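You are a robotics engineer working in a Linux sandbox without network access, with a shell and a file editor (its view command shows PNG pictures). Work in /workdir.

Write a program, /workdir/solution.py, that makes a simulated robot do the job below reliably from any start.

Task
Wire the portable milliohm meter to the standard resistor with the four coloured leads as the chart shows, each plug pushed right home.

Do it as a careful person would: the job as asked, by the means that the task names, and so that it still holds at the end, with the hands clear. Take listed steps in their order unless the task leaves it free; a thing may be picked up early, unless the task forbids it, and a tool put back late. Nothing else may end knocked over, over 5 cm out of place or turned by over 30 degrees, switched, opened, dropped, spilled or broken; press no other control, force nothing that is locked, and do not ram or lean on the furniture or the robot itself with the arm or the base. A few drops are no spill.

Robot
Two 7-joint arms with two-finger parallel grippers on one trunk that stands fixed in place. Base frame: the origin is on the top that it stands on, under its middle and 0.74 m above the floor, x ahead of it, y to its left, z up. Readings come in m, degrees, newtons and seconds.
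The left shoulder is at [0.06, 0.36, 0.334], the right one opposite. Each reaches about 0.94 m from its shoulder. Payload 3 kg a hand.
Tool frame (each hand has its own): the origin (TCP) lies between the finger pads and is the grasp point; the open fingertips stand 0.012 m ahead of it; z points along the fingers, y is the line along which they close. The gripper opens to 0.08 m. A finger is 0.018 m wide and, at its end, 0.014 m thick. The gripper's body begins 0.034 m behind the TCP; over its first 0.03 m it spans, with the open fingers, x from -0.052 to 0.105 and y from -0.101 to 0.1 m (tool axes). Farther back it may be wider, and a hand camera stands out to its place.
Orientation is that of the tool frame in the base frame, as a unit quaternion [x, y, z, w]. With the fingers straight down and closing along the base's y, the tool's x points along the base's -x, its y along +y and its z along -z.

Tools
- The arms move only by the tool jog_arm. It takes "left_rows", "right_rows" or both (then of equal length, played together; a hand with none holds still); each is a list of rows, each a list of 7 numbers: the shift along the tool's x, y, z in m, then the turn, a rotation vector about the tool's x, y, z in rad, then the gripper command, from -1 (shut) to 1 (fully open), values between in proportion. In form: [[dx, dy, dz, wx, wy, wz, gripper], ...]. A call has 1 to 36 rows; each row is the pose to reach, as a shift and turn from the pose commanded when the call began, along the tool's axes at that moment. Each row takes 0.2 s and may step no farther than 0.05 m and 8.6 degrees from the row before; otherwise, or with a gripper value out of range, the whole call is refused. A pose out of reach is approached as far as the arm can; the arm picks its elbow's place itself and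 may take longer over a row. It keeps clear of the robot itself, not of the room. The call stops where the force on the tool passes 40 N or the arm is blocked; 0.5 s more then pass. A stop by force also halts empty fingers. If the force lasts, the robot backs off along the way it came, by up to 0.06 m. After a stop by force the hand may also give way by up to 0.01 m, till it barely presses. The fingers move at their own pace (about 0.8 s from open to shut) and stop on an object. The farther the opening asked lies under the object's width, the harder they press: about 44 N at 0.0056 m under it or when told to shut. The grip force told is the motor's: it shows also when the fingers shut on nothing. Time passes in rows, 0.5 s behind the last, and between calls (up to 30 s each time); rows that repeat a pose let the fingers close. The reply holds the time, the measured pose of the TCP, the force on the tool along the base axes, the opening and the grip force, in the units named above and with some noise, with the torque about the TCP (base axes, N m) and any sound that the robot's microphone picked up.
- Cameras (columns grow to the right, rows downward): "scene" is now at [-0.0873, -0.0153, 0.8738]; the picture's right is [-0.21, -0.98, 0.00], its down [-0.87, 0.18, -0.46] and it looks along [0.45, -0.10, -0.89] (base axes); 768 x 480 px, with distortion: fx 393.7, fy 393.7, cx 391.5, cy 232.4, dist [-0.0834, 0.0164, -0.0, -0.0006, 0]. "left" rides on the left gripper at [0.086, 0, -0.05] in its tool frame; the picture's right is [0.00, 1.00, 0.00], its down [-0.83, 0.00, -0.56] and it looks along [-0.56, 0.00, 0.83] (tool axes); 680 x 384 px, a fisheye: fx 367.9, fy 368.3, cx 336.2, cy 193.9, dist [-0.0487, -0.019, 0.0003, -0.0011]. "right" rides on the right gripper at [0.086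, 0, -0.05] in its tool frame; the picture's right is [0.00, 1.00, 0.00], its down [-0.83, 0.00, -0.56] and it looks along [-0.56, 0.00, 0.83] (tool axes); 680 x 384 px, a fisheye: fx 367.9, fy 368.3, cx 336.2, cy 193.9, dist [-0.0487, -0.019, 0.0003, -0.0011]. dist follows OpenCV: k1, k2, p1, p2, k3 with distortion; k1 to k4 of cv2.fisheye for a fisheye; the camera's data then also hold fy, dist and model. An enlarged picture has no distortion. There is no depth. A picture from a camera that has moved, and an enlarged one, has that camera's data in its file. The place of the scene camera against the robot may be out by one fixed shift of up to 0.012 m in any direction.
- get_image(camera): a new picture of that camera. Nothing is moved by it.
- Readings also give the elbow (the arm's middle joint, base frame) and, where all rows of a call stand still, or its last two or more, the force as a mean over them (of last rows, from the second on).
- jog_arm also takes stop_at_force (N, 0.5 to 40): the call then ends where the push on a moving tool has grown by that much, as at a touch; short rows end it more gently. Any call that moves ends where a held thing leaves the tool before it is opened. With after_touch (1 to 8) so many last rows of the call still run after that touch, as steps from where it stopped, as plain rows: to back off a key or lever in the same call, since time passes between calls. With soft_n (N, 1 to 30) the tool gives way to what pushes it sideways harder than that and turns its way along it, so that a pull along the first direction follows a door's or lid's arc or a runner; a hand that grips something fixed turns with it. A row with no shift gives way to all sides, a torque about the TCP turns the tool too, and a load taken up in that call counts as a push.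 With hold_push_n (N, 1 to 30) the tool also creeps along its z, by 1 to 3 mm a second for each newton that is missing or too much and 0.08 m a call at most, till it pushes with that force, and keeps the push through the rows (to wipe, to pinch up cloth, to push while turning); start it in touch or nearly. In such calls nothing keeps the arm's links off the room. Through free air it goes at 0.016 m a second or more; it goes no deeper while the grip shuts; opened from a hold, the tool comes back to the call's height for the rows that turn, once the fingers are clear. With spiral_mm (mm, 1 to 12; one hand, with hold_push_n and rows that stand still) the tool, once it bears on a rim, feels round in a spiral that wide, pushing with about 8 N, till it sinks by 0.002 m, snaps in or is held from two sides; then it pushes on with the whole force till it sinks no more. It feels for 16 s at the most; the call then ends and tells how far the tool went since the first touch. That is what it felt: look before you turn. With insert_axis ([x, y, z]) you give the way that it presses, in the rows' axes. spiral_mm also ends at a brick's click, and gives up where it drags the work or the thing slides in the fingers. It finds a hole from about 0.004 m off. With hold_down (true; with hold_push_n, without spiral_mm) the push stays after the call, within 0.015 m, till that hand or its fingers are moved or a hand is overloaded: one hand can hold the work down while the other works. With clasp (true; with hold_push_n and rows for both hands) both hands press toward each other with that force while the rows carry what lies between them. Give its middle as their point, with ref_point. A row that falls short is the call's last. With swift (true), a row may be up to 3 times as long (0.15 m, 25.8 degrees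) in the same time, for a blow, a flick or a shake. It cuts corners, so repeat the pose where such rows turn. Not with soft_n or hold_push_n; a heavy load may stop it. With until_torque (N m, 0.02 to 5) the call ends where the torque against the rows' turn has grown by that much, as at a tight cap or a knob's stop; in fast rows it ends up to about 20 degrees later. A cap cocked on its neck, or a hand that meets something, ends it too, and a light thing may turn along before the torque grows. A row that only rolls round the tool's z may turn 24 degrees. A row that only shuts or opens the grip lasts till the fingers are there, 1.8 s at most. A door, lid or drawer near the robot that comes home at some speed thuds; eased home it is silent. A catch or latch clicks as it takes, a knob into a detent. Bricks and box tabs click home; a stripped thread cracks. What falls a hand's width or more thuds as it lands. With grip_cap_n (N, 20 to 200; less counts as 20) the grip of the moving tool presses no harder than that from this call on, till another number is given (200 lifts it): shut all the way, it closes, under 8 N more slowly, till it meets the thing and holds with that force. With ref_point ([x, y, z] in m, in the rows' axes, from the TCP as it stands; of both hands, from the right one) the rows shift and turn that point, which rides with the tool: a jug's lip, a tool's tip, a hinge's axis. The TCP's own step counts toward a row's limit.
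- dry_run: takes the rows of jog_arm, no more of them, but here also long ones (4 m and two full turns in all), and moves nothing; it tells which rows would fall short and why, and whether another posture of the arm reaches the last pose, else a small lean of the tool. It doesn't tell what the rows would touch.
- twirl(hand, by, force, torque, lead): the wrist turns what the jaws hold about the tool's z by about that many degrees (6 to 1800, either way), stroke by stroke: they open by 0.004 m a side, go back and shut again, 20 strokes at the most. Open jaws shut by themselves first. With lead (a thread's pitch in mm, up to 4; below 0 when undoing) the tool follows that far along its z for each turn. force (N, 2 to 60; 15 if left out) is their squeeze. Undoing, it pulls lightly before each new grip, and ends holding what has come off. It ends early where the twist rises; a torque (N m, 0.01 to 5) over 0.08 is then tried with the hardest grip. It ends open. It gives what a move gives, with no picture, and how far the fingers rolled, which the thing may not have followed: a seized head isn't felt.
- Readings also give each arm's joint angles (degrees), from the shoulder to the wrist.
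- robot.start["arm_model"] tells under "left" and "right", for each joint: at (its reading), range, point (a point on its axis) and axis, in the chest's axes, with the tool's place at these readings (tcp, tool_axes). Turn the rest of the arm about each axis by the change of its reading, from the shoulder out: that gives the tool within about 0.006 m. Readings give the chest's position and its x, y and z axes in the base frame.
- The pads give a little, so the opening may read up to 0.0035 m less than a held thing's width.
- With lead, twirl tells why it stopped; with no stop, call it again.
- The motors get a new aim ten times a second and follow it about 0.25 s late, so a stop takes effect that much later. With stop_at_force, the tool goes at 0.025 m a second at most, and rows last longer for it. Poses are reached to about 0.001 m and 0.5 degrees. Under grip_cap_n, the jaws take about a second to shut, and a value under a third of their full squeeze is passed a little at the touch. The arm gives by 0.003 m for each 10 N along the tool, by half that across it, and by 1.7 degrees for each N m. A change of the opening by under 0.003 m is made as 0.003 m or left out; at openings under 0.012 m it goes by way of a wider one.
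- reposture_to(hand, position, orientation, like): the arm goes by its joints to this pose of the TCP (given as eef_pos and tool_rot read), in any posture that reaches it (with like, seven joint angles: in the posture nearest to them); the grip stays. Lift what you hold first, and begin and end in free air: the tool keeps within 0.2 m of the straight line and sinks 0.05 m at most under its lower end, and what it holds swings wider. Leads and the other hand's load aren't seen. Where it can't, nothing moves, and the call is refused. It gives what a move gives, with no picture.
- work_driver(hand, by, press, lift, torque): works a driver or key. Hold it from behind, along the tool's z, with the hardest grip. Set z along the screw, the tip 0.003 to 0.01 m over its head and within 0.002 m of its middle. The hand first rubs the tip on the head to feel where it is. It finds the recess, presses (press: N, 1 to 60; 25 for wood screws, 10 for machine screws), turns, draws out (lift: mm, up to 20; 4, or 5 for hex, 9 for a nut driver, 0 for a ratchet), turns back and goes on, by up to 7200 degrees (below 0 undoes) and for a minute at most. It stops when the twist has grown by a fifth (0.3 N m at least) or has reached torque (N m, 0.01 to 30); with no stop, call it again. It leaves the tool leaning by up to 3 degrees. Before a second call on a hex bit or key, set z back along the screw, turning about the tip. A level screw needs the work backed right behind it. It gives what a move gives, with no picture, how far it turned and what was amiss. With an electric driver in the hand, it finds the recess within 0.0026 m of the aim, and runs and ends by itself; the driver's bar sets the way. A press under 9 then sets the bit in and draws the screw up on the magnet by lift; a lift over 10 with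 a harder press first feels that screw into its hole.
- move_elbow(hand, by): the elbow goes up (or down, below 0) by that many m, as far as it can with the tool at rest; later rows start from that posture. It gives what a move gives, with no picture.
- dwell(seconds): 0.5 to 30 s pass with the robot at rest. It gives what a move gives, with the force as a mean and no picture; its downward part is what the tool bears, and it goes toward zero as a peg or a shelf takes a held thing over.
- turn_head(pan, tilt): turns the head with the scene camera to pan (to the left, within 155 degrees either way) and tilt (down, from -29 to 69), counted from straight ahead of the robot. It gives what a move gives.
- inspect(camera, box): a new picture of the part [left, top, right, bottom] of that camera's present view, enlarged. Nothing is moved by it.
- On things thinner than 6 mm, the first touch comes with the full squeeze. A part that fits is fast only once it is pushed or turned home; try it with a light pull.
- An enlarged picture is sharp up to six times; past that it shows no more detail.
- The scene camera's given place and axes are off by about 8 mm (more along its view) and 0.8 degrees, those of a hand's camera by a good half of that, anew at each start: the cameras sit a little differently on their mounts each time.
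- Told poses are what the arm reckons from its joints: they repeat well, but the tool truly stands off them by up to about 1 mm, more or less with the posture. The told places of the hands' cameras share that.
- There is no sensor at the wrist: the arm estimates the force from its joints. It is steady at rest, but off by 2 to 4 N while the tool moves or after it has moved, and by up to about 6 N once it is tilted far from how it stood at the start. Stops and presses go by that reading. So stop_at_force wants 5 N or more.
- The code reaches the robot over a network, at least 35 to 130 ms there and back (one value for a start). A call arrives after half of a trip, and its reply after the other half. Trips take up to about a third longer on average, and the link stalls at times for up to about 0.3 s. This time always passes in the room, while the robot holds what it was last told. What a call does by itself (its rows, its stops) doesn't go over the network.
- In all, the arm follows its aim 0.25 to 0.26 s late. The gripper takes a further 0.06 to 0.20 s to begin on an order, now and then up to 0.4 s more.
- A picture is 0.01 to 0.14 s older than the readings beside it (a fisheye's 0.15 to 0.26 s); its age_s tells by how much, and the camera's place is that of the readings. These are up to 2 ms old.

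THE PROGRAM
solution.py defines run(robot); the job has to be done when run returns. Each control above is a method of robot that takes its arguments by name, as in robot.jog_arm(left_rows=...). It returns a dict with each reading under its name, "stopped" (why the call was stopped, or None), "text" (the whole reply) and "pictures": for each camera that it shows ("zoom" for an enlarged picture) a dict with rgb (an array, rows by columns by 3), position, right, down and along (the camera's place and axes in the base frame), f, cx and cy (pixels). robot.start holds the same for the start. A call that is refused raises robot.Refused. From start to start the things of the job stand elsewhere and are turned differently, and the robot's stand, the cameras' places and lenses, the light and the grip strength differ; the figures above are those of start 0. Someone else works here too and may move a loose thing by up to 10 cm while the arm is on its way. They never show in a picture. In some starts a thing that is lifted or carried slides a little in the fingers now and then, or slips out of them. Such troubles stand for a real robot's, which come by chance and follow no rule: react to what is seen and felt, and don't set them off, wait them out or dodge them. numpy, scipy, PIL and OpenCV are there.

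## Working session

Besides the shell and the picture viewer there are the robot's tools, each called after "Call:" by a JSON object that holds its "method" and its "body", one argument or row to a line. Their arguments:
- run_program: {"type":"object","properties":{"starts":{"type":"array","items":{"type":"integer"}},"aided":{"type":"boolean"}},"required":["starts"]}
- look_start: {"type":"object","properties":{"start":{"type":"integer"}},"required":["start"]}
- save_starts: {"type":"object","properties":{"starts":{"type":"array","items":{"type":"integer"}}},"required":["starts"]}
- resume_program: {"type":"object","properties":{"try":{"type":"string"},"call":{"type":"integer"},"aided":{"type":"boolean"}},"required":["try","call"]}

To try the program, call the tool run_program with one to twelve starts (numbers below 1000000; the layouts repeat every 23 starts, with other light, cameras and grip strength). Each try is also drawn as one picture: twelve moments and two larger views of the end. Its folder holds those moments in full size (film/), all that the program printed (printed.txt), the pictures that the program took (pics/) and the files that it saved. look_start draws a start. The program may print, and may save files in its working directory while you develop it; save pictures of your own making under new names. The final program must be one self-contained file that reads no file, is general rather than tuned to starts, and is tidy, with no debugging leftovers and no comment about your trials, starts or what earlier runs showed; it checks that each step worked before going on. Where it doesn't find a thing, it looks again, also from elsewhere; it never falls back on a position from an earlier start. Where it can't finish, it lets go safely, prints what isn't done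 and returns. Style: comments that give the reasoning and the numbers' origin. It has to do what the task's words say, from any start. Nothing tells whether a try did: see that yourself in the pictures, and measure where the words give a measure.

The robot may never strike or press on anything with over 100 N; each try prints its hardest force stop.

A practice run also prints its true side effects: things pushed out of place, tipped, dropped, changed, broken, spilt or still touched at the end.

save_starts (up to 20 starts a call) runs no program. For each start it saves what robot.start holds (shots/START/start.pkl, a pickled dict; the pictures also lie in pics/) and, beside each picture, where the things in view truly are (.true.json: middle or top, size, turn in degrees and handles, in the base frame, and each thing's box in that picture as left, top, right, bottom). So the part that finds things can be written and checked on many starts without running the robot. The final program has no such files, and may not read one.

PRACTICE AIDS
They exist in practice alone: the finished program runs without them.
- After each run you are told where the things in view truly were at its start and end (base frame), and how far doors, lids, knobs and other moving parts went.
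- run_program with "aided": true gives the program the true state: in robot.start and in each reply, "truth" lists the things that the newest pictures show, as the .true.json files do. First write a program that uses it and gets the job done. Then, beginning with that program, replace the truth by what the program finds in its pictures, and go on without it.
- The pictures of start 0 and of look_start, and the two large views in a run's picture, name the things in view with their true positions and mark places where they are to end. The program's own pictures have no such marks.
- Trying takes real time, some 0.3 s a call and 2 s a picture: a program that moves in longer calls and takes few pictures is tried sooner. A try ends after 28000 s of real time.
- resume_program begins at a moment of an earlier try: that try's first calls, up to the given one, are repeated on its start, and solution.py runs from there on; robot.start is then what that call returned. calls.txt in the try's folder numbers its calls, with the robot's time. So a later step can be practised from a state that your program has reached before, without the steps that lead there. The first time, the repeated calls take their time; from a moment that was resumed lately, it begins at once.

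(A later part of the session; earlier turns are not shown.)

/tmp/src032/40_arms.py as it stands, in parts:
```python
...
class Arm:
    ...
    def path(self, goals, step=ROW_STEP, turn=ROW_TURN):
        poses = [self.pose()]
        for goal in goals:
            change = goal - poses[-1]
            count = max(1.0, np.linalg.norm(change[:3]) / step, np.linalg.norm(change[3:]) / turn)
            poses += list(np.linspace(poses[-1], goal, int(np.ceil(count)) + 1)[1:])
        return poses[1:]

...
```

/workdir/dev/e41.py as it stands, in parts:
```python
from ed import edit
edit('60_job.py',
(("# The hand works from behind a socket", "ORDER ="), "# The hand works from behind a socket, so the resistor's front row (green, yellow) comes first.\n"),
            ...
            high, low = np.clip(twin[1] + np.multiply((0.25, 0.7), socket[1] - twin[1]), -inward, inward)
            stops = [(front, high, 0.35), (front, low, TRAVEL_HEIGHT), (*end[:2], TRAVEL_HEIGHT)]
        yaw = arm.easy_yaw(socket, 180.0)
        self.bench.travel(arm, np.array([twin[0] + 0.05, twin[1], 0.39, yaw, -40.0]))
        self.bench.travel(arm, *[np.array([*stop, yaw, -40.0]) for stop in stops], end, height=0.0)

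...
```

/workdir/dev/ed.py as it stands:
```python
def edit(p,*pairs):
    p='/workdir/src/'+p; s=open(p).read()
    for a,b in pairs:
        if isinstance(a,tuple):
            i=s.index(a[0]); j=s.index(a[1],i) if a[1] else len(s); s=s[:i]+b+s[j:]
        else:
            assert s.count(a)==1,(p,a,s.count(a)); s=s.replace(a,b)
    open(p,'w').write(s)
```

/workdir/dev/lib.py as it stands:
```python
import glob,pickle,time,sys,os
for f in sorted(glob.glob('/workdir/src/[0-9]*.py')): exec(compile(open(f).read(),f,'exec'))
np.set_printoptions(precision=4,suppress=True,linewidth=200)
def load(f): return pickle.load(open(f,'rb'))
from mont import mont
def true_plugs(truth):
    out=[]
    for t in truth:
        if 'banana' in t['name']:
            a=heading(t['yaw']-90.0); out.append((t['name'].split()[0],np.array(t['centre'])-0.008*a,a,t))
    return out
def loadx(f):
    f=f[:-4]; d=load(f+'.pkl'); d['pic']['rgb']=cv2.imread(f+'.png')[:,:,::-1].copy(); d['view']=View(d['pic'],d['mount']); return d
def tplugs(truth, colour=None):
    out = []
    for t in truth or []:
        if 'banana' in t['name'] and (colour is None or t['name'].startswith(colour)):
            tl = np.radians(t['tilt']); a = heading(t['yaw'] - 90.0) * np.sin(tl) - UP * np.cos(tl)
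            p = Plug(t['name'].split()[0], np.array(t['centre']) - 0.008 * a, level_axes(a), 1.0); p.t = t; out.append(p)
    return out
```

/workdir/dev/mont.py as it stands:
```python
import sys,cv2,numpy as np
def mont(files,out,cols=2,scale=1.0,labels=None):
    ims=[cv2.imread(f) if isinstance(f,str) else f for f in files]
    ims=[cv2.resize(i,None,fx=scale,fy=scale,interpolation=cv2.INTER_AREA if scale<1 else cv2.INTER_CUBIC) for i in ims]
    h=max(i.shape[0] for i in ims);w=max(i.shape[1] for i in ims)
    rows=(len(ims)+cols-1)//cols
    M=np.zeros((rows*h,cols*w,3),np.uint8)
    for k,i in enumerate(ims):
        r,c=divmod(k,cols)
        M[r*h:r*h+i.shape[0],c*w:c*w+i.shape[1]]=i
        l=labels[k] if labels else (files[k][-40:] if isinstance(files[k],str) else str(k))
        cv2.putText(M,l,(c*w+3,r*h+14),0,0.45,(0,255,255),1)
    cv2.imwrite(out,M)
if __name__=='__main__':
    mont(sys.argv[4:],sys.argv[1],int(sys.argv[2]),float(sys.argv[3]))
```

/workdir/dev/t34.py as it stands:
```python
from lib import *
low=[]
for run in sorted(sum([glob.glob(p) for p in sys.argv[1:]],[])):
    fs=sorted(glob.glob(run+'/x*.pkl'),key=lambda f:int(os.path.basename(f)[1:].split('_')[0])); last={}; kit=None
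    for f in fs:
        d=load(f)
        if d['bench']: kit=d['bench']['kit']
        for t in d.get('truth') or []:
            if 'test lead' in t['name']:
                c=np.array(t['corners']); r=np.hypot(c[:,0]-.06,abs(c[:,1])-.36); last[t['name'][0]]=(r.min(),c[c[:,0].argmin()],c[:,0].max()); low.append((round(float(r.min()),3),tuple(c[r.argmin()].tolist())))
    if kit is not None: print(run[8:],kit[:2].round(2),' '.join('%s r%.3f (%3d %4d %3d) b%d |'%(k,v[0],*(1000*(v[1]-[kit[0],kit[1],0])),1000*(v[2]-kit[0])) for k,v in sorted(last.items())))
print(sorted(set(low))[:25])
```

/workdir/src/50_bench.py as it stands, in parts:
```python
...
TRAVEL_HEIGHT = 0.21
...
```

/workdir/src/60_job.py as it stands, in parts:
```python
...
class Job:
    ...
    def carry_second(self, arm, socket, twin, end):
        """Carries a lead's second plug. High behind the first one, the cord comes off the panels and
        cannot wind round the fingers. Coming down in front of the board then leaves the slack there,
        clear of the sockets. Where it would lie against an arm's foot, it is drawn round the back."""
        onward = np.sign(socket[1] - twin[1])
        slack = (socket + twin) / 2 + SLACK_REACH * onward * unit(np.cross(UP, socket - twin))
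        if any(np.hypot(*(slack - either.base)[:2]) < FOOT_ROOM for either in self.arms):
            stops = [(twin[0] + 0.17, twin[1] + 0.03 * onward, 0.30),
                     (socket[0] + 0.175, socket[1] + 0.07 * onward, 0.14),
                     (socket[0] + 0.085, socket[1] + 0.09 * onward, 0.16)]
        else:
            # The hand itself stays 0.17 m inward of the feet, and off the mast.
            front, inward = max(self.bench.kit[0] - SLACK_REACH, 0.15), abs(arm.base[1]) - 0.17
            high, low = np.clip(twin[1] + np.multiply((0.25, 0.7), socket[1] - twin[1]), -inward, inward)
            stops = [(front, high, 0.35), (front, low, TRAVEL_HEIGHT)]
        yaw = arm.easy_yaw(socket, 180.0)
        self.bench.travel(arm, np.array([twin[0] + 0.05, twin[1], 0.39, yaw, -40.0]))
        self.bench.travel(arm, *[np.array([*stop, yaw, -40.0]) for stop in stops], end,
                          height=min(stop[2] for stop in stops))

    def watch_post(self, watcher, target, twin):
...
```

```bash
cd /workdir/dev; cat > e42.py <<'E'
from ed import edit
edit('60_job.py',
("(front, low, TRAVEL_HEIGHT), (*end[:2], TRAVEL_HEIGHT)]", "(front, low, TRAVEL_HEIGHT)]"),
("end, height=0.0)", "end,\n                          height=min(stop[2] for stop in stops))"))
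E
python3 e42.py; cd ..; python3 dev/mont.py /tmp/m.png 5 0.4 $(ls runs/033_start21/x*look_closely.png | sort -t x -k2 -n | sed -n '2,6p') $(ls runs/032_start67/x*look_closely.png | sort -t x -k2 -n | sed -n '6,10p') $(ls runs/032_start53/x*look_closely.png | sort -t x -k2 -n | sed -n '7,9p;12,13p'); grep -E "take/jog|^Setb" runs/033_start21/printed.txt | sed -E 's/ w=[0-9]+//; s/ q \[[^]]*\]//; s/ +/ /g' | cut -c1-150 | head -16
```

```text
#81 take/jog_ t=112.3 r 3 [0.2152, -0.5922, 0.0339] F [2.4, 0.5, 1.2] w 0.0242 
#82 take/jog_ t=113.6 r 4 {'stop_at_force': 8.0} [0.2153, -0.5936, 0.0174] F [1.4, 1.1, 7.8] w 0.0243 
#83 take/jog_ t=114.8 r 2 [0.216, -0.593, 0.0176] F [3.4, 2.5, 8.8] w 0.0112 
#207 take/jog_ t=292.4 r 3 [0.235, -0.6297, 0.033] F [0.6, -2.1, 0.9] w 0.0237 
#208 take/jog_ t=293.9 r 4 {'stop_at_force': 8.0} [0.2358, -0.6296, 0.0212] F [0.5, -2.4, 2.2] w 0.0237 ["stopped in row 4 (right hand): the force on 
Setback: something is in the way at the black lead
Setback: the black plug is not where it was seen
#424 take/jog_ t=571.7 r 3 [0.2401, -0.6293, 0.0337] F [1.0, -1.8, 1.9] w 0.0243 
#425 take/jog_ t=573.2 r 4 {'stop_at_force': 8.0} [0.2399, -0.6292, 0.0214] F [0.5, -2.0, 2.4] w 0.0243 ["stopped in row 4 (right hand): the force on 
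Setback: something is in the way at the black lead
#544 take/jog_ t=730.2 r 3 [0.2425, -0.6281, 0.033] F [1.5, -2.7, 1.2] w 0.024 
#545 take/jog_ t=731.7 r 4 {'stop_at_force': 8.0} [0.2415, -0.6288, 0.022] F [0.9, -2.4, 3.1] w 0.0245 ["stopped in row 4 (right hand): the force on t
Setback: something is in the way at the black lead
#662 take/jog_ t=884.4 r 3 [0.2459, -0.6006, 0.0316] F [0.5, 0.6, -0.3] w 0.0238 
#663 take/jog_ t=885.8 r 4 {'stop_at_force': 8.0} [0.2455, -0.6013, 0.0127] F [1.1, 0.1, 0.0] w 0.0238 
#664 take/jog_ t=886.9 r 2 [0.2455, -0.6013, 0.0127] F [1.2, 0.1, 0.0] w 0.0026 
```

View /tmp/m.png

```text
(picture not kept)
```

```bash
cd /workdir; sed -n '/def carry_second/,/def watch_post/p' src/60_job.py; bash dev/mk.sh; rm -rf /tmp/src035; cp -r src /tmp/src035; df -h /workdir | tail -1
```

```text
    def carry_second(self, arm, socket, twin, end):
        """Carries a lead's second plug. High behind the first one, the cord comes off the panels and
        cannot wind round the fingers. Coming down in front of the board then leaves the slack there,
        clear of the sockets. Where it would lie against an arm's foot, it is drawn round the back."""
        onward = np.sign(socket[1] - twin[1])
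        slack = (socket + twin) / 2 + SLACK_REACH * onward * unit(np.cross(UP, socket - twin))
        if any(np.hypot(*(slack - either.base)[:2]) < FOOT_ROOM for either in self.arms):
            stops = [(twin[0] + 0.17, twin[1] + 0.03 * onward, 0.30),
                     (socket[0] + 0.175, socket[1] + 0.07 * onward, 0.14),
                     (socket[0] + 0.085, socket[1] + 0.09 * onward, 0.16)]
        else:
            # The hand itself stays 0.17 m inward of the feet, and off the mast.
            front, inward = max(self.bench.kit[0] - SLACK_REACH, 0.15), abs(arm.base[1]) - 0.17
            high, low = np.clip(twin[1] + np.multiply((0.25, 0.7), socket[1] - twin[1]), -inward, inward)
            stops = [(front, high, 0.35), (front, low, TRAVEL_HEIGHT)]
        yaw = arm.easy_yaw(socket, 180.0)
        self.bench.travel(arm, np.array([twin[0] + 0.05, twin[1], 0.39, yaw, -40.0]))
        self.bench.travel(arm, *[np.array([*stop, yaw, -40.0]) for stop in stops], end,
                          height=min(stop[2] for stop in stops))

    def watch_post(self, watcher, target, twin):
1604 solution.py
/dev/vda        252G   14G   68G  18% /
```

Call:
{"method": "run_program", "body": {
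  "starts": [74,76,88,90,97,99,111,113,120,122,134,136],
  "aided": true
}}

```text
start 74: the program ran to its end; ended at 956 s after 576 calls; force stops 0; side effects: none; picture: runs/035_start74/film.png
truly, at the start (base frame, m): yellow test lead middle [0.235, 0.277, 0.003]; yellow banana plug middle [0.093, 0.215, 0.006], turned -59.0 degrees; yellow banana plug middle [0.114, 0.18, 0.006], turned -59.0 degrees; red test lead middle [0.41, 0.195, 0.003]; red banana plug middle [0.28, 0.254, 0.006], turned -84.0 degrees; red banana plug middle [0.284, 0.214, 0.006], turned -84.0 degrees; black test lead middle [0.331, -0.59, 0.003]; black banana plug middle [0.178, -0.561, 0.006], turned -93.0 degrees; black banana plug middle [0.176, -0.601, 0.006], turned -93.0 degrees; green test lead middle [0.41, -0.679, 0.003]; green banana plug middle [0.262, -0.634, 0.006], turned -99.0 degrees; green banana plug middle [0.255, -0.673, 0.006], turned -99.0 degrees; wiring chart middle [0.591, -0.157, 0.133], turned -89.0 degrees; portable milliohm meter middle [0.267, -0.1, 0.04], turned -90.0 degrees; four-wire kit board middle [0.322, -0.19, 0.006], turned -90.0 degrees
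truly, at the end (base frame, m): yellow test lead middle [0.166, -0.184, 0.085]; yellow banana plug middle [0.232, -0.078, 0.075], turned 93.0 degrees; yellow banana plug middle [0.239, -0.27, 0.075], turned -92.0 degrees; red test lead middle [0.247, -0.138, 0.11]; red banana plug middle [0.297, -0.27, 0.075], turned 90.0 degrees; red banana plug middle [0.232, -0.033, 0.075], turned 91.0 degrees; black test lead middle [0.253, -0.262, 0.086]; black banana plug middle [0.297, -0.35, 0.075], turned 90.0 degrees; black banana plug middle [0.232, -0.168, 0.075], turned 91.0 degrees; green test lead middle [0.179, -0.231, 0.08]; green banana plug middle [0.239, -0.35, 0.075], turned 85.0 degrees; green banana plug middle [0.232, -0.123, 0.075], turned -178.0 degrees
truly, parts that move: tumble drum turns from 0 (shut) to 360 (open) degrees: 0 at the start, 0 to 0 on the way, 0 at the end

start 76: the program ran to its end; ended at 987 s after 638 calls; force stops 0; side effects: none; picture: runs/035_start76/film.png
truly, at the start (base frame, m): yellow test lead middle [0.407, 0.351, 0.003]; yellow banana plug middle [0.26, 0.3, 0.006], turned -63.0 degrees; yellow banana plug middle [0.278, 0.264, 0.006], turned -63.0 degrees; red test lead middle [0.236, 0.225, 0.003]; red banana plug middle [0.081, 0.229, 0.006], turned -84.0 degrees; red banana plug middle [0.085, 0.189, 0.006], turned -84.0 degrees; black test lead middle [0.246, -0.664, 0.003]; black banana plug middle [0.139, -0.554, 0.006], turned -124.0 degrees; black banana plug middle [0.107, -0.59, 0.006], turned -117.0 degrees; green test lead middle [0.293, -0.642, 0.004]; green banana plug middle [0.142, -0.636, 0.006], turned -78.0 degrees; green banana plug middle [0.139, -0.681, 0.006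], turned -87.0 degrees; wiring chart middle [0.589, -0.15, 0.133], turned -90.0 degrees; portable milliohm meter middle [0.267, -0.1, 0.04], turned -90.0 degrees; notebook middle [0.585, 0.255, 0.007], turned 2.0 degrees; four-wire kit board middle [0.322, -0.19, 0.006], turned -90.0 degrees
truly, at the end (base frame, m): yellow test lead middle [0.177, -0.182, 0.083]; yellow banana plug middle [0.239, -0.27, 0.075], turned -92.0 degrees; yellow banana plug middle [0.232, -0.078, 0.075], turned 96.0 degrees; red test lead middle [0.211, -0.171, 0.12]; red banana plug middle [0.297, -0.27, 0.075], turned -90.0 degrees; red banana plug middle [0.232, -0.033, 0.075], turned 91.0 degrees; black test lead middle [0.181, -0.246, 0.096]; black banana plug middle [0.232, -0.168, 0.075], turned 1.0 degrees; black banana plug middle [0.297, -0.35, 0.075], turned -92.0 degrees; green test lead middle [0.182, -0.232, 0.081]; green banana plug middle [0.239, -0.35, 0.075], turned 82.0 degrees; green banana plug middle [0.232, -0.123, 0.075], turned -88.0 degrees
truly, parts that move: tumble drum turns from 0 (shut) to 360 (open) degrees: 0 at the start, 0 to 0 on the way, 0 at the end

start 88: the program ran to its end; ended at 896 s after 588 calls; force stops 0; side effects: kelvin black lead is still touched; picture: runs/035_start88/film.png
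truly, at the start (base frame, m): yellow test lead middle [0.235, 0.134, 0.003]; yellow banana plug middle [0.111, 0.227, 0.006], turned -119.0 degrees; yellow banana plug middle [0.091, 0.192, 0.006], turned -119.0 degrees; red test lead middle [0.42, 0.209, 0.003]; red banana plug middle [0.312, 0.252, 0.006], turned -129.0 degrees; red banana plug middle [0.287, 0.221, 0.006], turned -128.0 degrees; black test lead middle [0.24, -0.647, 0.003]; black banana plug middle [0.107, -0.592, 0.006], turned -123.0 degrees; black banana plug middle [0.085, -0.626, 0.006], turned -123.0 degrees; green test lead middle [0.35, -0.762, 0.003]; green banana plug middle [0.227, -0.669, 0.006], turned -120.0 degrees; green banana plug middle [0.207, -0.704, 0.006], turned -120.0 degrees; wiring chart middle [0.589, -0.15, 0.133], turned -90.0 degrees; standard resistor middle [0.267, -0.31, 0.04], turned -90.0 degrees; portable milliohm meter middle [0.267, -0.1, 0.04], turned -90.0 degrees; four-wire kit board middle [0.322, -0.19, 0.006], turned -90.0 degrees
truly, at the end (base frame, m): yellow test lead middle [0.166, -0.183, 0.084]; yellow banana plug middle [0.232, -0.078, 0.075], turned 99.0 degrees; yellow banana plug middle [0.239, -0.27, 0.075], turned -96.0 degrees; red test lead middle [0.241, -0.127, 0.101]; red banana plug middle [0.232, -0.033, 0.075], turned 92.0 degrees; red banana plug middle [0.297, -0.27, 0.075], turned -91.0 degrees; black test lead middle [0.191, -0.289, 0.157]; black banana plug middle [0.297, -0.35, 0.075], turned 85.0 degrees; black banana plug middle [0.232, -0.168, 0.075], turned -173.0 degrees; green test lead middle [0.227, -0.268, 0.093]; green banana plug middle [0.239, -0.35, 0.075], turned 92.0 degrees; green banana plug middle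 [0.232, -0.123, 0.075], turned -175.0 degrees
truly, parts that move: tumble drum turns from 0 (shut) to 360 (open) degrees: 0 at the start, 0 to 0 on the way, 0 at the end

start 90: the program ran to its end; ended at 1364 s after 868 calls; force stops 0; side effects: none; picture: runs/035_start90/film.png
truly, at the start (base frame, m): yellow test lead middle [0.251, 0.188, 0.003]; yellow banana plug middle [0.106, 0.241, 0.006], turned -103.0 degrees; yellow banana plug middle [0.097, 0.202, 0.006], turned -103.0 degrees; red test lead middle [0.328, 0.291, 0.003]; red banana plug middle [0.184, 0.234, 0.007], turned -61.0 degrees; red banana plug middle [0.202, 0.199, 0.006], turned -61.0 degrees; black test lead middle [0.346, -0.614, 0.003]; black banana plug middle [0.204, -0.547, 0.006], turned -104.0 degrees; black banana plug middle [0.195, -0.588, 0.006], turned -106.0 degrees; green test lead middle [0.219, -0.59, 0.003]; green banana plug middle [0.068, -0.629, 0.006], turned -68.0 degrees; green banana plug middle [0.084, -0.666, 0.006], turned -68.0 degrees; wiring chart middle [0.589, -0.15, 0.133], turned -90.0 degrees; portable milliohm meter middle [0.267, -0.1, 0.04], turned -90.0 degrees; four-wire kit board middle [0.322, -0.19, 0.006], turned -90.0 degrees
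truly, at the end (base frame, m): yellow test lead middle [0.171, -0.18, 0.079]; yellow banana plug middle [0.239, -0.27, 0.075], turned -2.0 degrees; yellow banana plug middle [0.232, -0.078, 0.075], turned 94.0 degrees; red test lead middle [0.217, -0.173, 0.123]; red banana plug middle [0.297, -0.27, 0.075], turned -90.0 degrees; red banana plug middle [0.232, -0.033, 0.075], turned 91.0 degrees; black test lead middle [0.298, -0.279, 0.085]; black banana plug middle [0.297, -0.35, 0.075], turned -89.0 degrees; black banana plug middle [0.232, -0.168, 0.075], turned -179.0 degrees; green test lead middle [0.17, -0.236, 0.09]; green banana plug middle [0.232, -0.123, 0.075], turned 2.0 degrees; green banana plug middle [0.239, -0.35, 0.075], turned 86.0 degrees
truly, parts that move: tumble drum turns from 0 (shut) to 360 (open) degrees: 0 at the start, 0 to 0 on the way, 0 at the end

start 97: the program ran to its end; ended at 914 s after 573 calls; force stops 0; side effects: none; picture: runs/035_start97/film.png
truly, at the start (base frame, m): yellow test lead middle [0.235, 0.277, 0.003]; yellow banana plug middle [0.093, 0.215, 0.006], turned -59.0 degrees; yellow banana plug middle [0.114, 0.18, 0.006], turned -59.0 degrees; red test lead middle [0.41, 0.195, 0.003]; red banana plug middle [0.28, 0.254, 0.006], turned -84.0 degrees; red banana plug middle [0.284, 0.214, 0.006], turned -84.0 degrees; black test lead middle [0.331, -0.59, 0.003]; black banana plug middle [0.178, -0.561, 0.006], turned -93.0 degrees; black banana plug middle [0.176, -0.601, 0.006], turned -93.0 degrees; green test lead middle [0.41, -0.679, 0.003]; green banana plug middle [0.262, -0.634, 0.006], turned -99.0 degrees; green banana plug middle [0.255, -0.673, 0.006], turned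 -99.0 degrees; wiring chart middle [0.591, -0.157, 0.133], turned -89.0 degrees; standard resistor middle [0.267, -0.31, 0.04], turned -90.0 degrees; portable milliohm meter middle [0.267, -0.1, 0.04], turned -90.0 degrees; notebook middle [0.585, 0.255, 0.007], turned 2.0 degrees
truly, at the end (base frame, m): yellow test lead middle [0.184, -0.189, 0.092]; yellow banana plug middle [0.239, -0.27, 0.075], turned -91.0 degrees; yellow banana plug middle [0.232, -0.078, 0.075], turned 96.0 degrees; red test lead middle [0.208, -0.156, 0.133]; red banana plug middle [0.232, -0.033, 0.075], turned 91.0 degrees; red banana plug middle [0.297, -0.27, 0.075], turned 90.0 degrees; black test lead middle [0.221, -0.241, 0.092]; black banana plug middle [0.297, -0.35, 0.075], turned 89.0 degrees; black banana plug middle [0.232, -0.168, 0.075], turned 180.0 degrees; green test lead middle [0.171, -0.232, 0.085]; green banana plug middle [0.232, -0.123, 0.075], turned 2.0 degrees; green banana plug middle [0.239, -0.35, 0.075], turned 83.0 degrees
truly, parts that move: tumble drum turns from 0 (shut) to 360 (open) degrees: 0 at the start, 0 to 0 on the way, 0 at the end

start 99: the program ran to its end; ended at 921 s after 572 calls; force stops 0; side effects: none; picture: runs/035_start99/film.png
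truly, at the start (base frame, m): yellow test lead middle [0.407, 0.351, 0.003]; yellow banana plug middle [0.26, 0.3, 0.006], turned -63.0 degrees; yellow banana plug middle [0.278, 0.264, 0.006], turned -63.0 degrees; red test lead middle [0.236, 0.225, 0.003]; red banana plug middle [0.081, 0.229, 0.006], turned -84.0 degrees; red banana plug middle [0.085, 0.189, 0.006], turned -84.0 degrees; black test lead middle [0.246, -0.664, 0.003]; black banana plug middle [0.14, -0.554, 0.006], turned -124.0 degrees; black banana plug middle [0.107, -0.59, 0.006], turned -117.0 degrees; green test lead middle [0.293, -0.642, 0.004]; green banana plug middle [0.143, -0.636, 0.006], turned -78.0 degrees; green banana plug middle [0.139, -0.681, 0.006], turned -87.0 degrees; wiring chart middle [0.589, -0.15, 0.133], turned -90.0 degrees; notebook middle [0.585, 0.255, 0.007], turned 2.0 degrees; portable milliohm meter middle [0.267, -0.1, 0.04], turned -90.0 degrees; four-wire kit board middle [0.322, -0.19, 0.006], turned -90.0 degrees
truly, at the end (base frame, m): yellow test lead middle [0.174, -0.174, 0.08]; yellow banana plug middle [0.239, -0.27, 0.075], turned 3.0 degrees; yellow banana plug middle [0.232, -0.078, 0.075], turned 96.0 degrees; red test lead middle [0.202, -0.171, 0.112]; red banana plug middle [0.297, -0.27, 0.075], turned -90.0 degrees; red banana plug middle [0.232, -0.033, 0.075], turned 91.0 degrees; black test lead middle [0.223, -0.251, 0.113]; black banana plug middle [0.297, -0.35, 0.076], turned 91.0 degrees; black banana plug middle [0.232, -0.168, 0.075], turned 180.0 degrees; green test lead middle [0.186, -0.234, 0.083]; green banana plug middle [0.239, -0.35, 0.075], turned 84.0 degrees; green banana plug middle [0.232, -0.123, 0.075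], turned -87.0 degrees
truly, parts that move: tumble drum turns from 0 (shut) to 360 (open) degrees: 0 at the start, 0 to 0 on the way, 0 at the end

start 111: the program ran to its end; ended at 945 s after 596 calls; force stops 0; side effects: kelvin black lead is still touched; picture: runs/035_start111/film.png
truly, at the start (base frame, m): yellow test lead middle [0.235, 0.134, 0.003]; yellow banana plug middle [0.111, 0.227, 0.006], turned -119.0 degrees; yellow banana plug middle [0.091, 0.192, 0.006], turned -119.0 degrees; red test lead middle [0.42, 0.209, 0.003]; red banana plug middle [0.312, 0.252, 0.006], turned -129.0 degrees; red banana plug middle [0.287, 0.221, 0.006], turned -128.0 degrees; black test lead middle [0.24, -0.647, 0.003]; black banana plug middle [0.107, -0.592, 0.006], turned -123.0 degrees; black banana plug middle [0.085, -0.626, 0.006], turned -123.0 degrees; green test lead middle [0.35, -0.762, 0.003]; green banana plug middle [0.227, -0.669, 0.006], turned -120.0 degrees; green banana plug middle [0.207, -0.704, 0.006], turned -120.0 degrees; wiring chart middle [0.589, -0.15, 0.133], turned -90.0 degrees; standard resistor middle [0.267, -0.31, 0.04], turned -90.0 degrees; portable milliohm meter middle [0.267, -0.1, 0.04], turned -90.0 degrees; four-wire kit board middle [0.322, -0.19, 0.006], turned -90.0 degrees
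truly, at the end (base frame, m): yellow test lead middle [0.166, -0.176, 0.085]; yellow banana plug middle [0.232, -0.078, 0.075], turned 101.0 degrees; yellow banana plug middle [0.239, -0.27, 0.075], turned 84.0 degrees; red test lead middle [0.26, -0.118, 0.095]; red banana plug middle [0.297, -0.27, 0.075], turned -91.0 degrees; red banana plug middle [0.232, -0.033, 0.075], turned 91.0 degrees; black test lead middle [0.196, -0.297, 0.158]; black banana plug middle [0.297, -0.35, 0.075], turned 84.0 degrees; black banana plug middle [0.232, -0.168, 0.075], turned -171.0 degrees; green test lead middle [0.18, -0.232, 0.081]; green banana plug middle [0.239, -0.35, 0.075], turned 81.0 degrees; green banana plug middle [0.232, -0.123, 0.075], turned -173.0 degrees
truly, parts that move: tumble drum turns from 0 (shut) to 360 (open) degrees: 0 at the start, 0 to 0 on the way, 0 at the end

start 113: the program ran to its end; ended at 969 s after 583 calls; force stops 0; side effects: none; picture: runs/035_start113/film.png
truly, at the start (base frame, m): yellow test lead middle [0.251, 0.188, 0.003]; yellow banana plug middle [0.106, 0.241, 0.006], turned -103.0 degrees; yellow banana plug middle [0.097, 0.202, 0.006], turned -103.0 degrees; red test lead middle [0.328, 0.291, 0.003]; red banana plug middle [0.184, 0.234, 0.007], turned -61.0 degrees; red banana plug middle [0.202, 0.199, 0.006], turned -61.0 degrees; black test lead middle [0.346, -0.614, 0.003]; black banana plug middle [0.204, -0.547, 0.006], turned -104.0 degrees; black banana plug middle [0.195, -0.588, 0.006], turned -106.0 degrees; green test lead middle [0.219, -0.59, 0.003]; green banana plug middle [0.068, -0.629, 0.006], turned -68.0 degrees; green banana plug middle [0.084, -0.666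, 0.006], turned -68.0 degrees; wiring chart middle [0.589, -0.15, 0.133], turned -90.0 degrees; portable milliohm meter middle [0.267, -0.1, 0.04], turned -90.0 degrees; four-wire kit board middle [0.322, -0.19, 0.006], turned -90.0 degrees; standard resistor middle [0.267, -0.31, 0.04], turned -90.0 degrees
truly, at the end (base frame, m): yellow test lead middle [0.171, -0.181, 0.079]; yellow banana plug middle [0.239, -0.27, 0.075], turned -1.0 degrees; yellow banana plug middle [0.232, -0.078, 0.075], turned 94.0 degrees; red test lead middle [0.208, -0.168, 0.106]; red banana plug middle [0.297, -0.27, 0.075], turned 0.0 degrees; red banana plug middle [0.232, -0.033, 0.075], turned 91.0 degrees; black test lead middle [0.288, -0.292, 0.093]; black banana plug middle [0.232, -0.168, 0.075], turned 1.0 degrees; black banana plug middle [0.297, -0.35, 0.075], turned 91.0 degrees; green test lead middle [0.172, -0.235, 0.087]; green banana plug middle [0.232, -0.123, 0.075], turned 2.0 degrees; green banana plug middle [0.239, -0.35, 0.075], turned 86.0 degrees
truly, parts that move: tumble drum turns from 0 (shut) to 360 (open) degrees: 0 at the start, 0 to 0 on the way, 0 at the end

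start 120: the program ran to its end; ended at 1199 s after 782 calls; force stops 0; side effects: none; picture: runs/035_start120/film.png
truly, at the start (base frame, m): yellow test lead middle [0.235, 0.277, 0.003]; yellow banana plug middle [0.093, 0.215, 0.006], turned -59.0 degrees; yellow banana plug middle [0.114, 0.18, 0.006], turned -59.0 degrees; red test lead middle [0.41, 0.195, 0.003]; red banana plug middle [0.28, 0.254, 0.006], turned -84.0 degrees; red banana plug middle [0.284, 0.214, 0.006], turned -84.0 degrees; black test lead middle [0.331, -0.59, 0.003]; black banana plug middle [0.178, -0.561, 0.006], turned -93.0 degrees; black banana plug middle [0.176, -0.601, 0.006], turned -93.0 degrees; green test lead middle [0.41, -0.679, 0.003]; green banana plug middle [0.262, -0.634, 0.006], turned -99.0 degrees; green banana plug middle [0.255, -0.673, 0.006], turned -99.0 degrees; wiring chart middle [0.591, -0.157, 0.133], turned -89.0 degrees; standard resistor middle [0.267, -0.31, 0.04], turned -90.0 degrees; four-wire kit board middle [0.322, -0.19, 0.006], turned -90.0 degrees; portable milliohm meter middle [0.267, -0.1, 0.04], turned -90.0 degrees
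truly, at the end (base frame, m): yellow test lead middle [0.182, -0.191, 0.102]; yellow banana plug middle [0.239, -0.27, 0.075], turned -92.0 degrees; yellow banana plug middle [0.232, -0.078, 0.075], turned 94.0 degrees; red test lead middle [0.246, -0.132, 0.114]; red banana plug middle [0.297, -0.27, 0.075], turned 89.0 degrees; red banana plug middle [0.232, -0.033, 0.075], turned 90.0 degrees; black test lead middle [0.267, -0.275, 0.088]; black banana plug middle [0.297, -0.35, 0.075], turned 90.0 degrees; black banana plug middle [0.232, -0.168, 0.075], turned 91.0 degrees; green test lead middle [0.18, -0.232, 0.076]; green banana plug middle [0.239, -0.35, 0.075], turned 86.0 degrees; green banana plug middle [0.232, -0.123, 0.075], turned -177.0 degrees
truly, parts that move: tumble drum turns from 0 (shut) to 360 (open) degrees: 0 at the start, 0 to 0 on the way, 0 at the end

start 122: the program ran to its end; ended at 950 s after 588 calls; force stops 0; side effects: kelvin black lead is still touched; picture: runs/035_start122/film.png
truly, at the start (base frame, m): yellow test lead middle [0.407, 0.351, 0.003]; yellow banana plug middle [0.26, 0.3, 0.006], turned -63.0 degrees; yellow banana plug middle [0.278, 0.264, 0.006], turned -63.0 degrees; red test lead middle [0.236, 0.225, 0.003]; red banana plug middle [0.081, 0.229, 0.006], turned -84.0 degrees; red banana plug middle [0.085, 0.189, 0.006], turned -84.0 degrees; black test lead middle [0.246, -0.664, 0.003]; black banana plug middle [0.14, -0.554, 0.006], turned -124.0 degrees; black banana plug middle [0.107, -0.59, 0.006], turned -117.0 degrees; green test lead middle [0.293, -0.642, 0.004]; green banana plug middle [0.143, -0.636, 0.006], turned -78.0 degrees; green banana plug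 middle [0.139, -0.681, 0.006], turned -87.0 degrees; wiring chart middle [0.589, -0.15, 0.133], turned -90.0 degrees; portable milliohm meter middle [0.267, -0.1, 0.04], turned -90.0 degrees
truly, at the end (base frame, m): yellow test lead middle [0.18, -0.187, 0.082]; yellow banana plug middle [0.239, -0.27, 0.075], turned -96.0 degrees; yellow banana plug middle [0.232, -0.078, 0.075], turned 102.0 degrees; red test lead middle [0.271, -0.127, 0.089]; red banana plug middle [0.297, -0.27, 0.075], turned 0.0 degrees; red banana plug middle [0.232, -0.033, 0.075], turned 88.0 degrees; black test lead middle [0.196, -0.253, 0.114]; black banana plug middle [0.232, -0.168, 0.075], turned -93.0 degrees; black banana plug middle [0.297, -0.35, 0.075], turned 83.0 degrees; green test lead middle [0.217, -0.255, 0.092]; green banana plug middle [0.239, -0.35, 0.075], turned 94.0 degrees; green banana plug middle [0.232, -0.123, 0.075], turned -177.0 degrees
truly, parts that move: tumble drum turns from 0 (shut) to 360 (open) degrees: 0 at the start, 0 to 0 on the way, 0 at the end

start 134: the program ran to its end; ended at 953 s after 569 calls; force stops 0; side effects: none; picture: runs/035_start134/film.png
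truly, at the start (base frame, m): yellow test lead middle [0.235, 0.134, 0.003]; yellow banana plug middle [0.111, 0.227, 0.006], turned -119.0 degrees; yellow banana plug middle [0.091, 0.192, 0.006], turned -119.0 degrees; red test lead middle [0.42, 0.209, 0.003]; red banana plug middle [0.312, 0.252, 0.006], turned -129.0 degrees; red banana plug middle [0.287, 0.221, 0.006], turned -128.0 degrees; black test lead middle [0.24, -0.647, 0.003]; black banana plug middle [0.107, -0.592, 0.006], turned -123.0 degrees; black banana plug middle [0.085, -0.626, 0.006], turned -123.0 degrees; green test lead middle [0.35, -0.762, 0.003]; green banana plug middle [0.227, -0.669, 0.006], turned -120.0 degrees; green banana plug middle [0.207, -0.704, 0.006], turned -120.0 degrees; wiring chart middle [0.589, -0.15, 0.133], turned -90.0 degrees; portable milliohm meter middle [0.267, -0.1, 0.04], turned -90.0 degrees; four-wire kit board middle [0.322, -0.19, 0.006], turned -90.0 degrees
truly, at the end (base frame, m): yellow test lead middle [0.164, -0.175, 0.084]; yellow banana plug middle [0.232, -0.078, 0.075], turned 94.0 degrees; yellow banana plug middle [0.239, -0.27, 0.075], turned 178.0 degrees; red test lead middle [0.244, -0.138, 0.094]; red banana plug middle [0.232, -0.033, 0.075], turned 89.0 degrees; red banana plug middle [0.297, -0.27, 0.075], turned -90.0 degrees; black test lead middle [0.252, -0.264, 0.125]; black banana plug middle [0.297, -0.35, 0.075], turned 90.0 degrees; black banana plug middle [0.232, -0.168, 0.075], turned 90.0 degrees; green test lead middle [0.223, -0.263, 0.092]; green banana plug middle [0.239, -0.35, 0.075], turned 90.0 degrees; green banana plug middle [0.232, -0.123, 0.075], turned -177.0 degrees
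truly, parts that move: tumble drum turns from 0 (shut) to 360 (open) degrees: 0 at the start, 0 to 0 on the way, 0 at the end

start 136: the program ran to its end; ended at 935 s after 587 calls; force stops 0; side effects: none; picture: runs/035_start136/film.png
truly, at the start (base frame, m): yellow test lead middle [0.251, 0.188, 0.003]; yellow banana plug middle [0.106, 0.241, 0.006], turned -103.0 degrees; yellow banana plug middle [0.097, 0.202, 0.006], turned -103.0 degrees; red test lead middle [0.328, 0.291, 0.003]; red banana plug middle [0.184, 0.234, 0.007], turned -61.0 degrees; red banana plug middle [0.202, 0.199, 0.006], turned -61.0 degrees; black test lead middle [0.346, -0.614, 0.003]; black banana plug middle [0.204, -0.547, 0.006], turned -104.0 degrees; black banana plug middle [0.195, -0.588, 0.006], turned -106.0 degrees; green test lead middle [0.219, -0.59, 0.003]; green banana plug middle [0.068, -0.629, 0.006], turned -68.0 degrees; green banana plug middle [0.084, -0.666, 0.006], turned -68.0 degrees; wiring chart middle [0.589, -0.15, 0.133], turned -90.0 degrees; portable milliohm meter middle [0.267, -0.1, 0.04], turned -90.0 degrees; four-wire kit board middle [0.322, -0.19, 0.006], turned -90.0 degrees
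truly, at the end (base frame, m): yellow test lead middle [0.178, -0.185, 0.083]; yellow banana plug middle [0.239, -0.27, 0.075], turned -92.0 degrees; yellow banana plug middle [0.232, -0.078, 0.075], turned 94.0 degrees; red test lead middle [0.252, -0.118, 0.099]; red banana plug middle [0.297, -0.27, 0.075], turned 90.0 degrees; red banana plug middle [0.232, -0.033, 0.075], turned 89.0 degrees; black test lead middle [0.295, -0.277, 0.086]; black banana plug middle [0.232, -0.168, 0.075], turned 2.0 degrees; black banana plug middle [0.297, -0.35, 0.075], turned 91.0 degrees; green test lead middle [0.172, -0.239, 0.092]; green banana plug middle [0.232, -0.123, 0.075], turned 92.0 degrees; green banana plug middle [0.239, -0.35, 0.075], turned 87.0 degrees
truly, parts that move: tumble drum turns from 0 (shut) to 360 (open) degrees: 0 at the start, 0 to 0 on the way, 0 at the end
```

```bash
cd /workdir; cd dev; python3 t34.py '../runs/035*' | head -12; cat > t36.py <<'E'
from lib import *
for run in sys.argv[1:]:
    print(run); last=None
    for f in sorted(glob.glob(run+'/x*.pkl'),key=lambda f:int(os.path.basename(f)[1:].split('_')[0])):
        d=load(f)
        if not d['bench'] or 'C2' not in d['bench']['seated']: continue
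        k=np.array([*d['bench']['kit'][:2],0])
        for t in d.get('truth') or []:
            if t['name'].startswith('black test'):
                c=np.array(t['centre'])
                if last is None or np.linalg.norm(c-last)>0.006: print('  ',os.path.basename(f)[:-4].ljust(28),((c-k)*1000).round(),((np.array(t['corners'])-k)*1000).round().astype(int).tolist()); last=c
E
python3 t36.py ../runs/035_start{88,111,122,76}; cd ..; grep -h "^Setb\|^SNAG\|^Not done" runs/035*/printed.txt | cut -c1-90 | sort | uniq -c; fs=""; for d in runs/035_start*; do fs="$fs $(ls $d/x*check_kit.png | sort -t x -k2 -n | tail -1)"; done; python3 dev/mont.py /tmp/m.png 4 0.55 $fs
```

```text
035_start111 [ 0.27 -0.1 ] b r0.073 (-136 -245 190) b29 | g r0.179 (-77  -48 119) b-28 | r r0.254 (-107   60 112) b58 | y r0.167 (-164  -65  25) b-28 |
035_start113 [ 0.27 -0.1 ] b r0.217 (-50  -80 130) b80 | g r0.118 (-160 -129  34) b-26 | r r0.218 (-53   45 131) b30 | y r0.169 (-157  -97  16) b-27 |
035_start120 [ 0.27 -0.1 ] b r0.178 (-64  -72 109) b67 | g r0.174 (-82  -50 106) b-28 | r r0.253 (-78   42 146) b29 | y r0.154 (-115 -136  52) b-27 |
035_start122 [ 0.27 -0.1 ] b r0.105 (-149 -173 109) b29 | g r0.122 (-85 -267 105) b-28 | r r0.235 (-58   80 101) b29 | y r0.167 (-75 -157 117) b-27 |
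035_start134 [ 0.27 -0.1 ] b r0.190 (-83 -115 146) b29 | g r0.117 (-90 -263 108) b-28 | r r0.216 (-90   56  96) b29 | y r0.170 (-173  -92  36) b-28 |
035_start136 [ 0.27 -0.1 ] b r0.220 (-50  -81 129) b83 | g r0.119 (-157 -126  34) b-26 | r r0.232 (-86   81 111) b30 | y r0.166 (-127 -114  19) b-27 |
035_start74 [ 0.27 -0.1 ] b r0.183 (-82  -77  97) b29 | g r0.167 (-78  -44 116) b-28 | r r0.253 (-61   33 142) b29 | y r0.166 (-176  -71  40) b-28 |
035_start76 [ 0.27 -0.1 ] b r0.179 (-150  -90  73) b30 | g r0.159 (-67  -45 124) b-27 | r r0.224 (-61   35 133) b31 | y r0.171 (-138 -103  17) b-27 |
035_start88 [ 0.27 -0.1 ] b r0.068 (-144 -234 188) b29 | g r0.114 (-93 -262 106) b-28 | r r0.238 (-73   63  85) b29 | y r0.167 (-176  -70  37) b-28 |
035_start90 [ 0.27 -0.1 ] b r0.222 (-46  -81 130) b96 | g r0.118 (-163 -129  39) b-27 | r r0.222 (-66   31 132) b31 | y r0.170 (-158  -97  16) b-27 |
035_start97 [ 0.27 -0.1 ] b r0.189 (-98 -106 118) b29 | g r0.120 (-161 -127  33) b-28 | r r0.185 (-107 -104 138) b29 | y r0.169 (-79 -149 134) b-27 |
035_start99 [ 0.27 -0.1 ] b r0.225 (-88  -68 120) b31 | g r0.167 (-56  -43 131) b-26 | r r0.175 (-119 -108  73) b32 | y r0.187 (-163  -78  17) b-26 |
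../runs/035_start88
   x367_right_push_home         [  -1. -365.   51.] [[30, -249, 111], [5, -262, 132], [1, -543, 5], [1, -543, 5]]
   x403_right_take_aim          [ -86. -154.  161.] [[30, -250, 106], [-65, -52, 207], [-126, -65, 158], [-70, -236, 135]]
   x409_right_sideways_error    [ -87. -159.  153.] [[-35, -67, 146], [-121, -66, 156], [-156, -195, 176], [30, -250, 106]]
   x414_right_take_aim          [ -87. -154.  161.] [[-36, -67, 174], [-115, -53, 174], [-155, -189, 172], [30, -250, 106]]
   x419_right_sideways_error    [ -86. -159.  153.] [[-32, -67, 146], [-119, -67, 158], [-155, -196, 177], [30, -250, 106]]
   x424_right_take_aim          [ -87. -154.  162.] [[-35, -67, 175], [-114, -54, 174], [-155, -189, 173], [30, -250, 106]]
   x429_right_sideways_error    [ -88. -158.  152.] [[-36, -67, 146], [-122, -65, 155], [-156, -195, 176], [30, -250, 106]]
   x434_right_take_aim          [ -88. -155.  161.] [[-37, -67, 174], [-115, -53, 173], [-155, -189, 172], [30, -250, 106]]
   x439_right_sideways_error    [ -87. -158.  153.] [[-35, -65, 146], [-121, -66, 156], [-155, -196, 177], [30, -250, 106]]
   x444_right_take_aim          [ -87. -154.  161.] [[-36, -66, 174], [-112, -51, 177], [-155, -189, 173], [30, -250, 106]]
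   x449_right_sideways_error    [ -87. -159.  152.] [[-34, -68, 146], [-120, -66, 156], [-156, -196, 176], [30, -250, 106]]
   x459_right_push_home         [ -77. -187.  157.] [[30, -250, 106], [-35, -68, 111], [-104, -125, 163], [-144, -232, 188]]
../runs/035_start111
   x360_right_push_home         [ -14. -363.   51.] [[30, -250, 111], [8, -259, 132], [-48, -541, 5], [-48, -541, 5]]
   x397_right_take_aim          [ -88. -173.  169.] [[-37, -67, 174], [-120, -80, 188], [-149, -225, 183], [30, -250, 106]]
   x403_right_sideways_error    [ -75. -196.  163.] [[30, -250, 106], [-36, -68, 127], [-96, -129, 177], [-139, -248, 193]]
   x413_right_push_home         [ -72. -196.  157.] [[30, -250, 106], [-35, -68, 106], [-86, -122, 161], [-135, -244, 185]]
../runs/035_start122
   x343_right_push_home         [ -15. -341.   48.] [[30, -250, 106], [-52, -280, 111], [-55, -509, 6], [-55, -509, 6]]
   x380_right_take_aim          [ -72. -153.  131.] [[-36, -67, 175], [-69, -64, 185], [-153, -169, 112], [30, -250, 106]]
   x386_right_sideways_error    [ -73. -154.  118.] [[-35, -67, 146], [-80, -67, 141], [-150, -173, 109], [29, -250, 106]]
../runs/035_start76
   x399_right_push_home         [  -9. -376.   50.] [[31, -250, 120], [-7, -267, 133], [-14, -566, 6], [-14, -566, 6]]
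   x436_right_take_aim          [ -79. -135.  124.] [[30, -250, 120], [-59, -44, 193], [-151, -104, 87], [-18, -234, 126]]
   x442_right_sideways_error    [ -84. -142.  109.] [[30, -250, 120], [-44, -57, 153], [-152, -86, 92], [4, -243, 131]]
   x452_right_push_home         [ -86. -145.  101.] [[30, -250, 106], [-44, -58, 133], [-155, -93, 81], [-18, -233, 126]]
      4 Setback: something is in the way at the black lead
      2 Setback: something is in the way at the red lead
      1 Setback: the black plug is not where it was seen
      2 Setback: the left arm stopped in row 4 (left hand): the held thing left the tool; the comm
      1 Setback: the yellow plug or socket P1 cannot be seen
```

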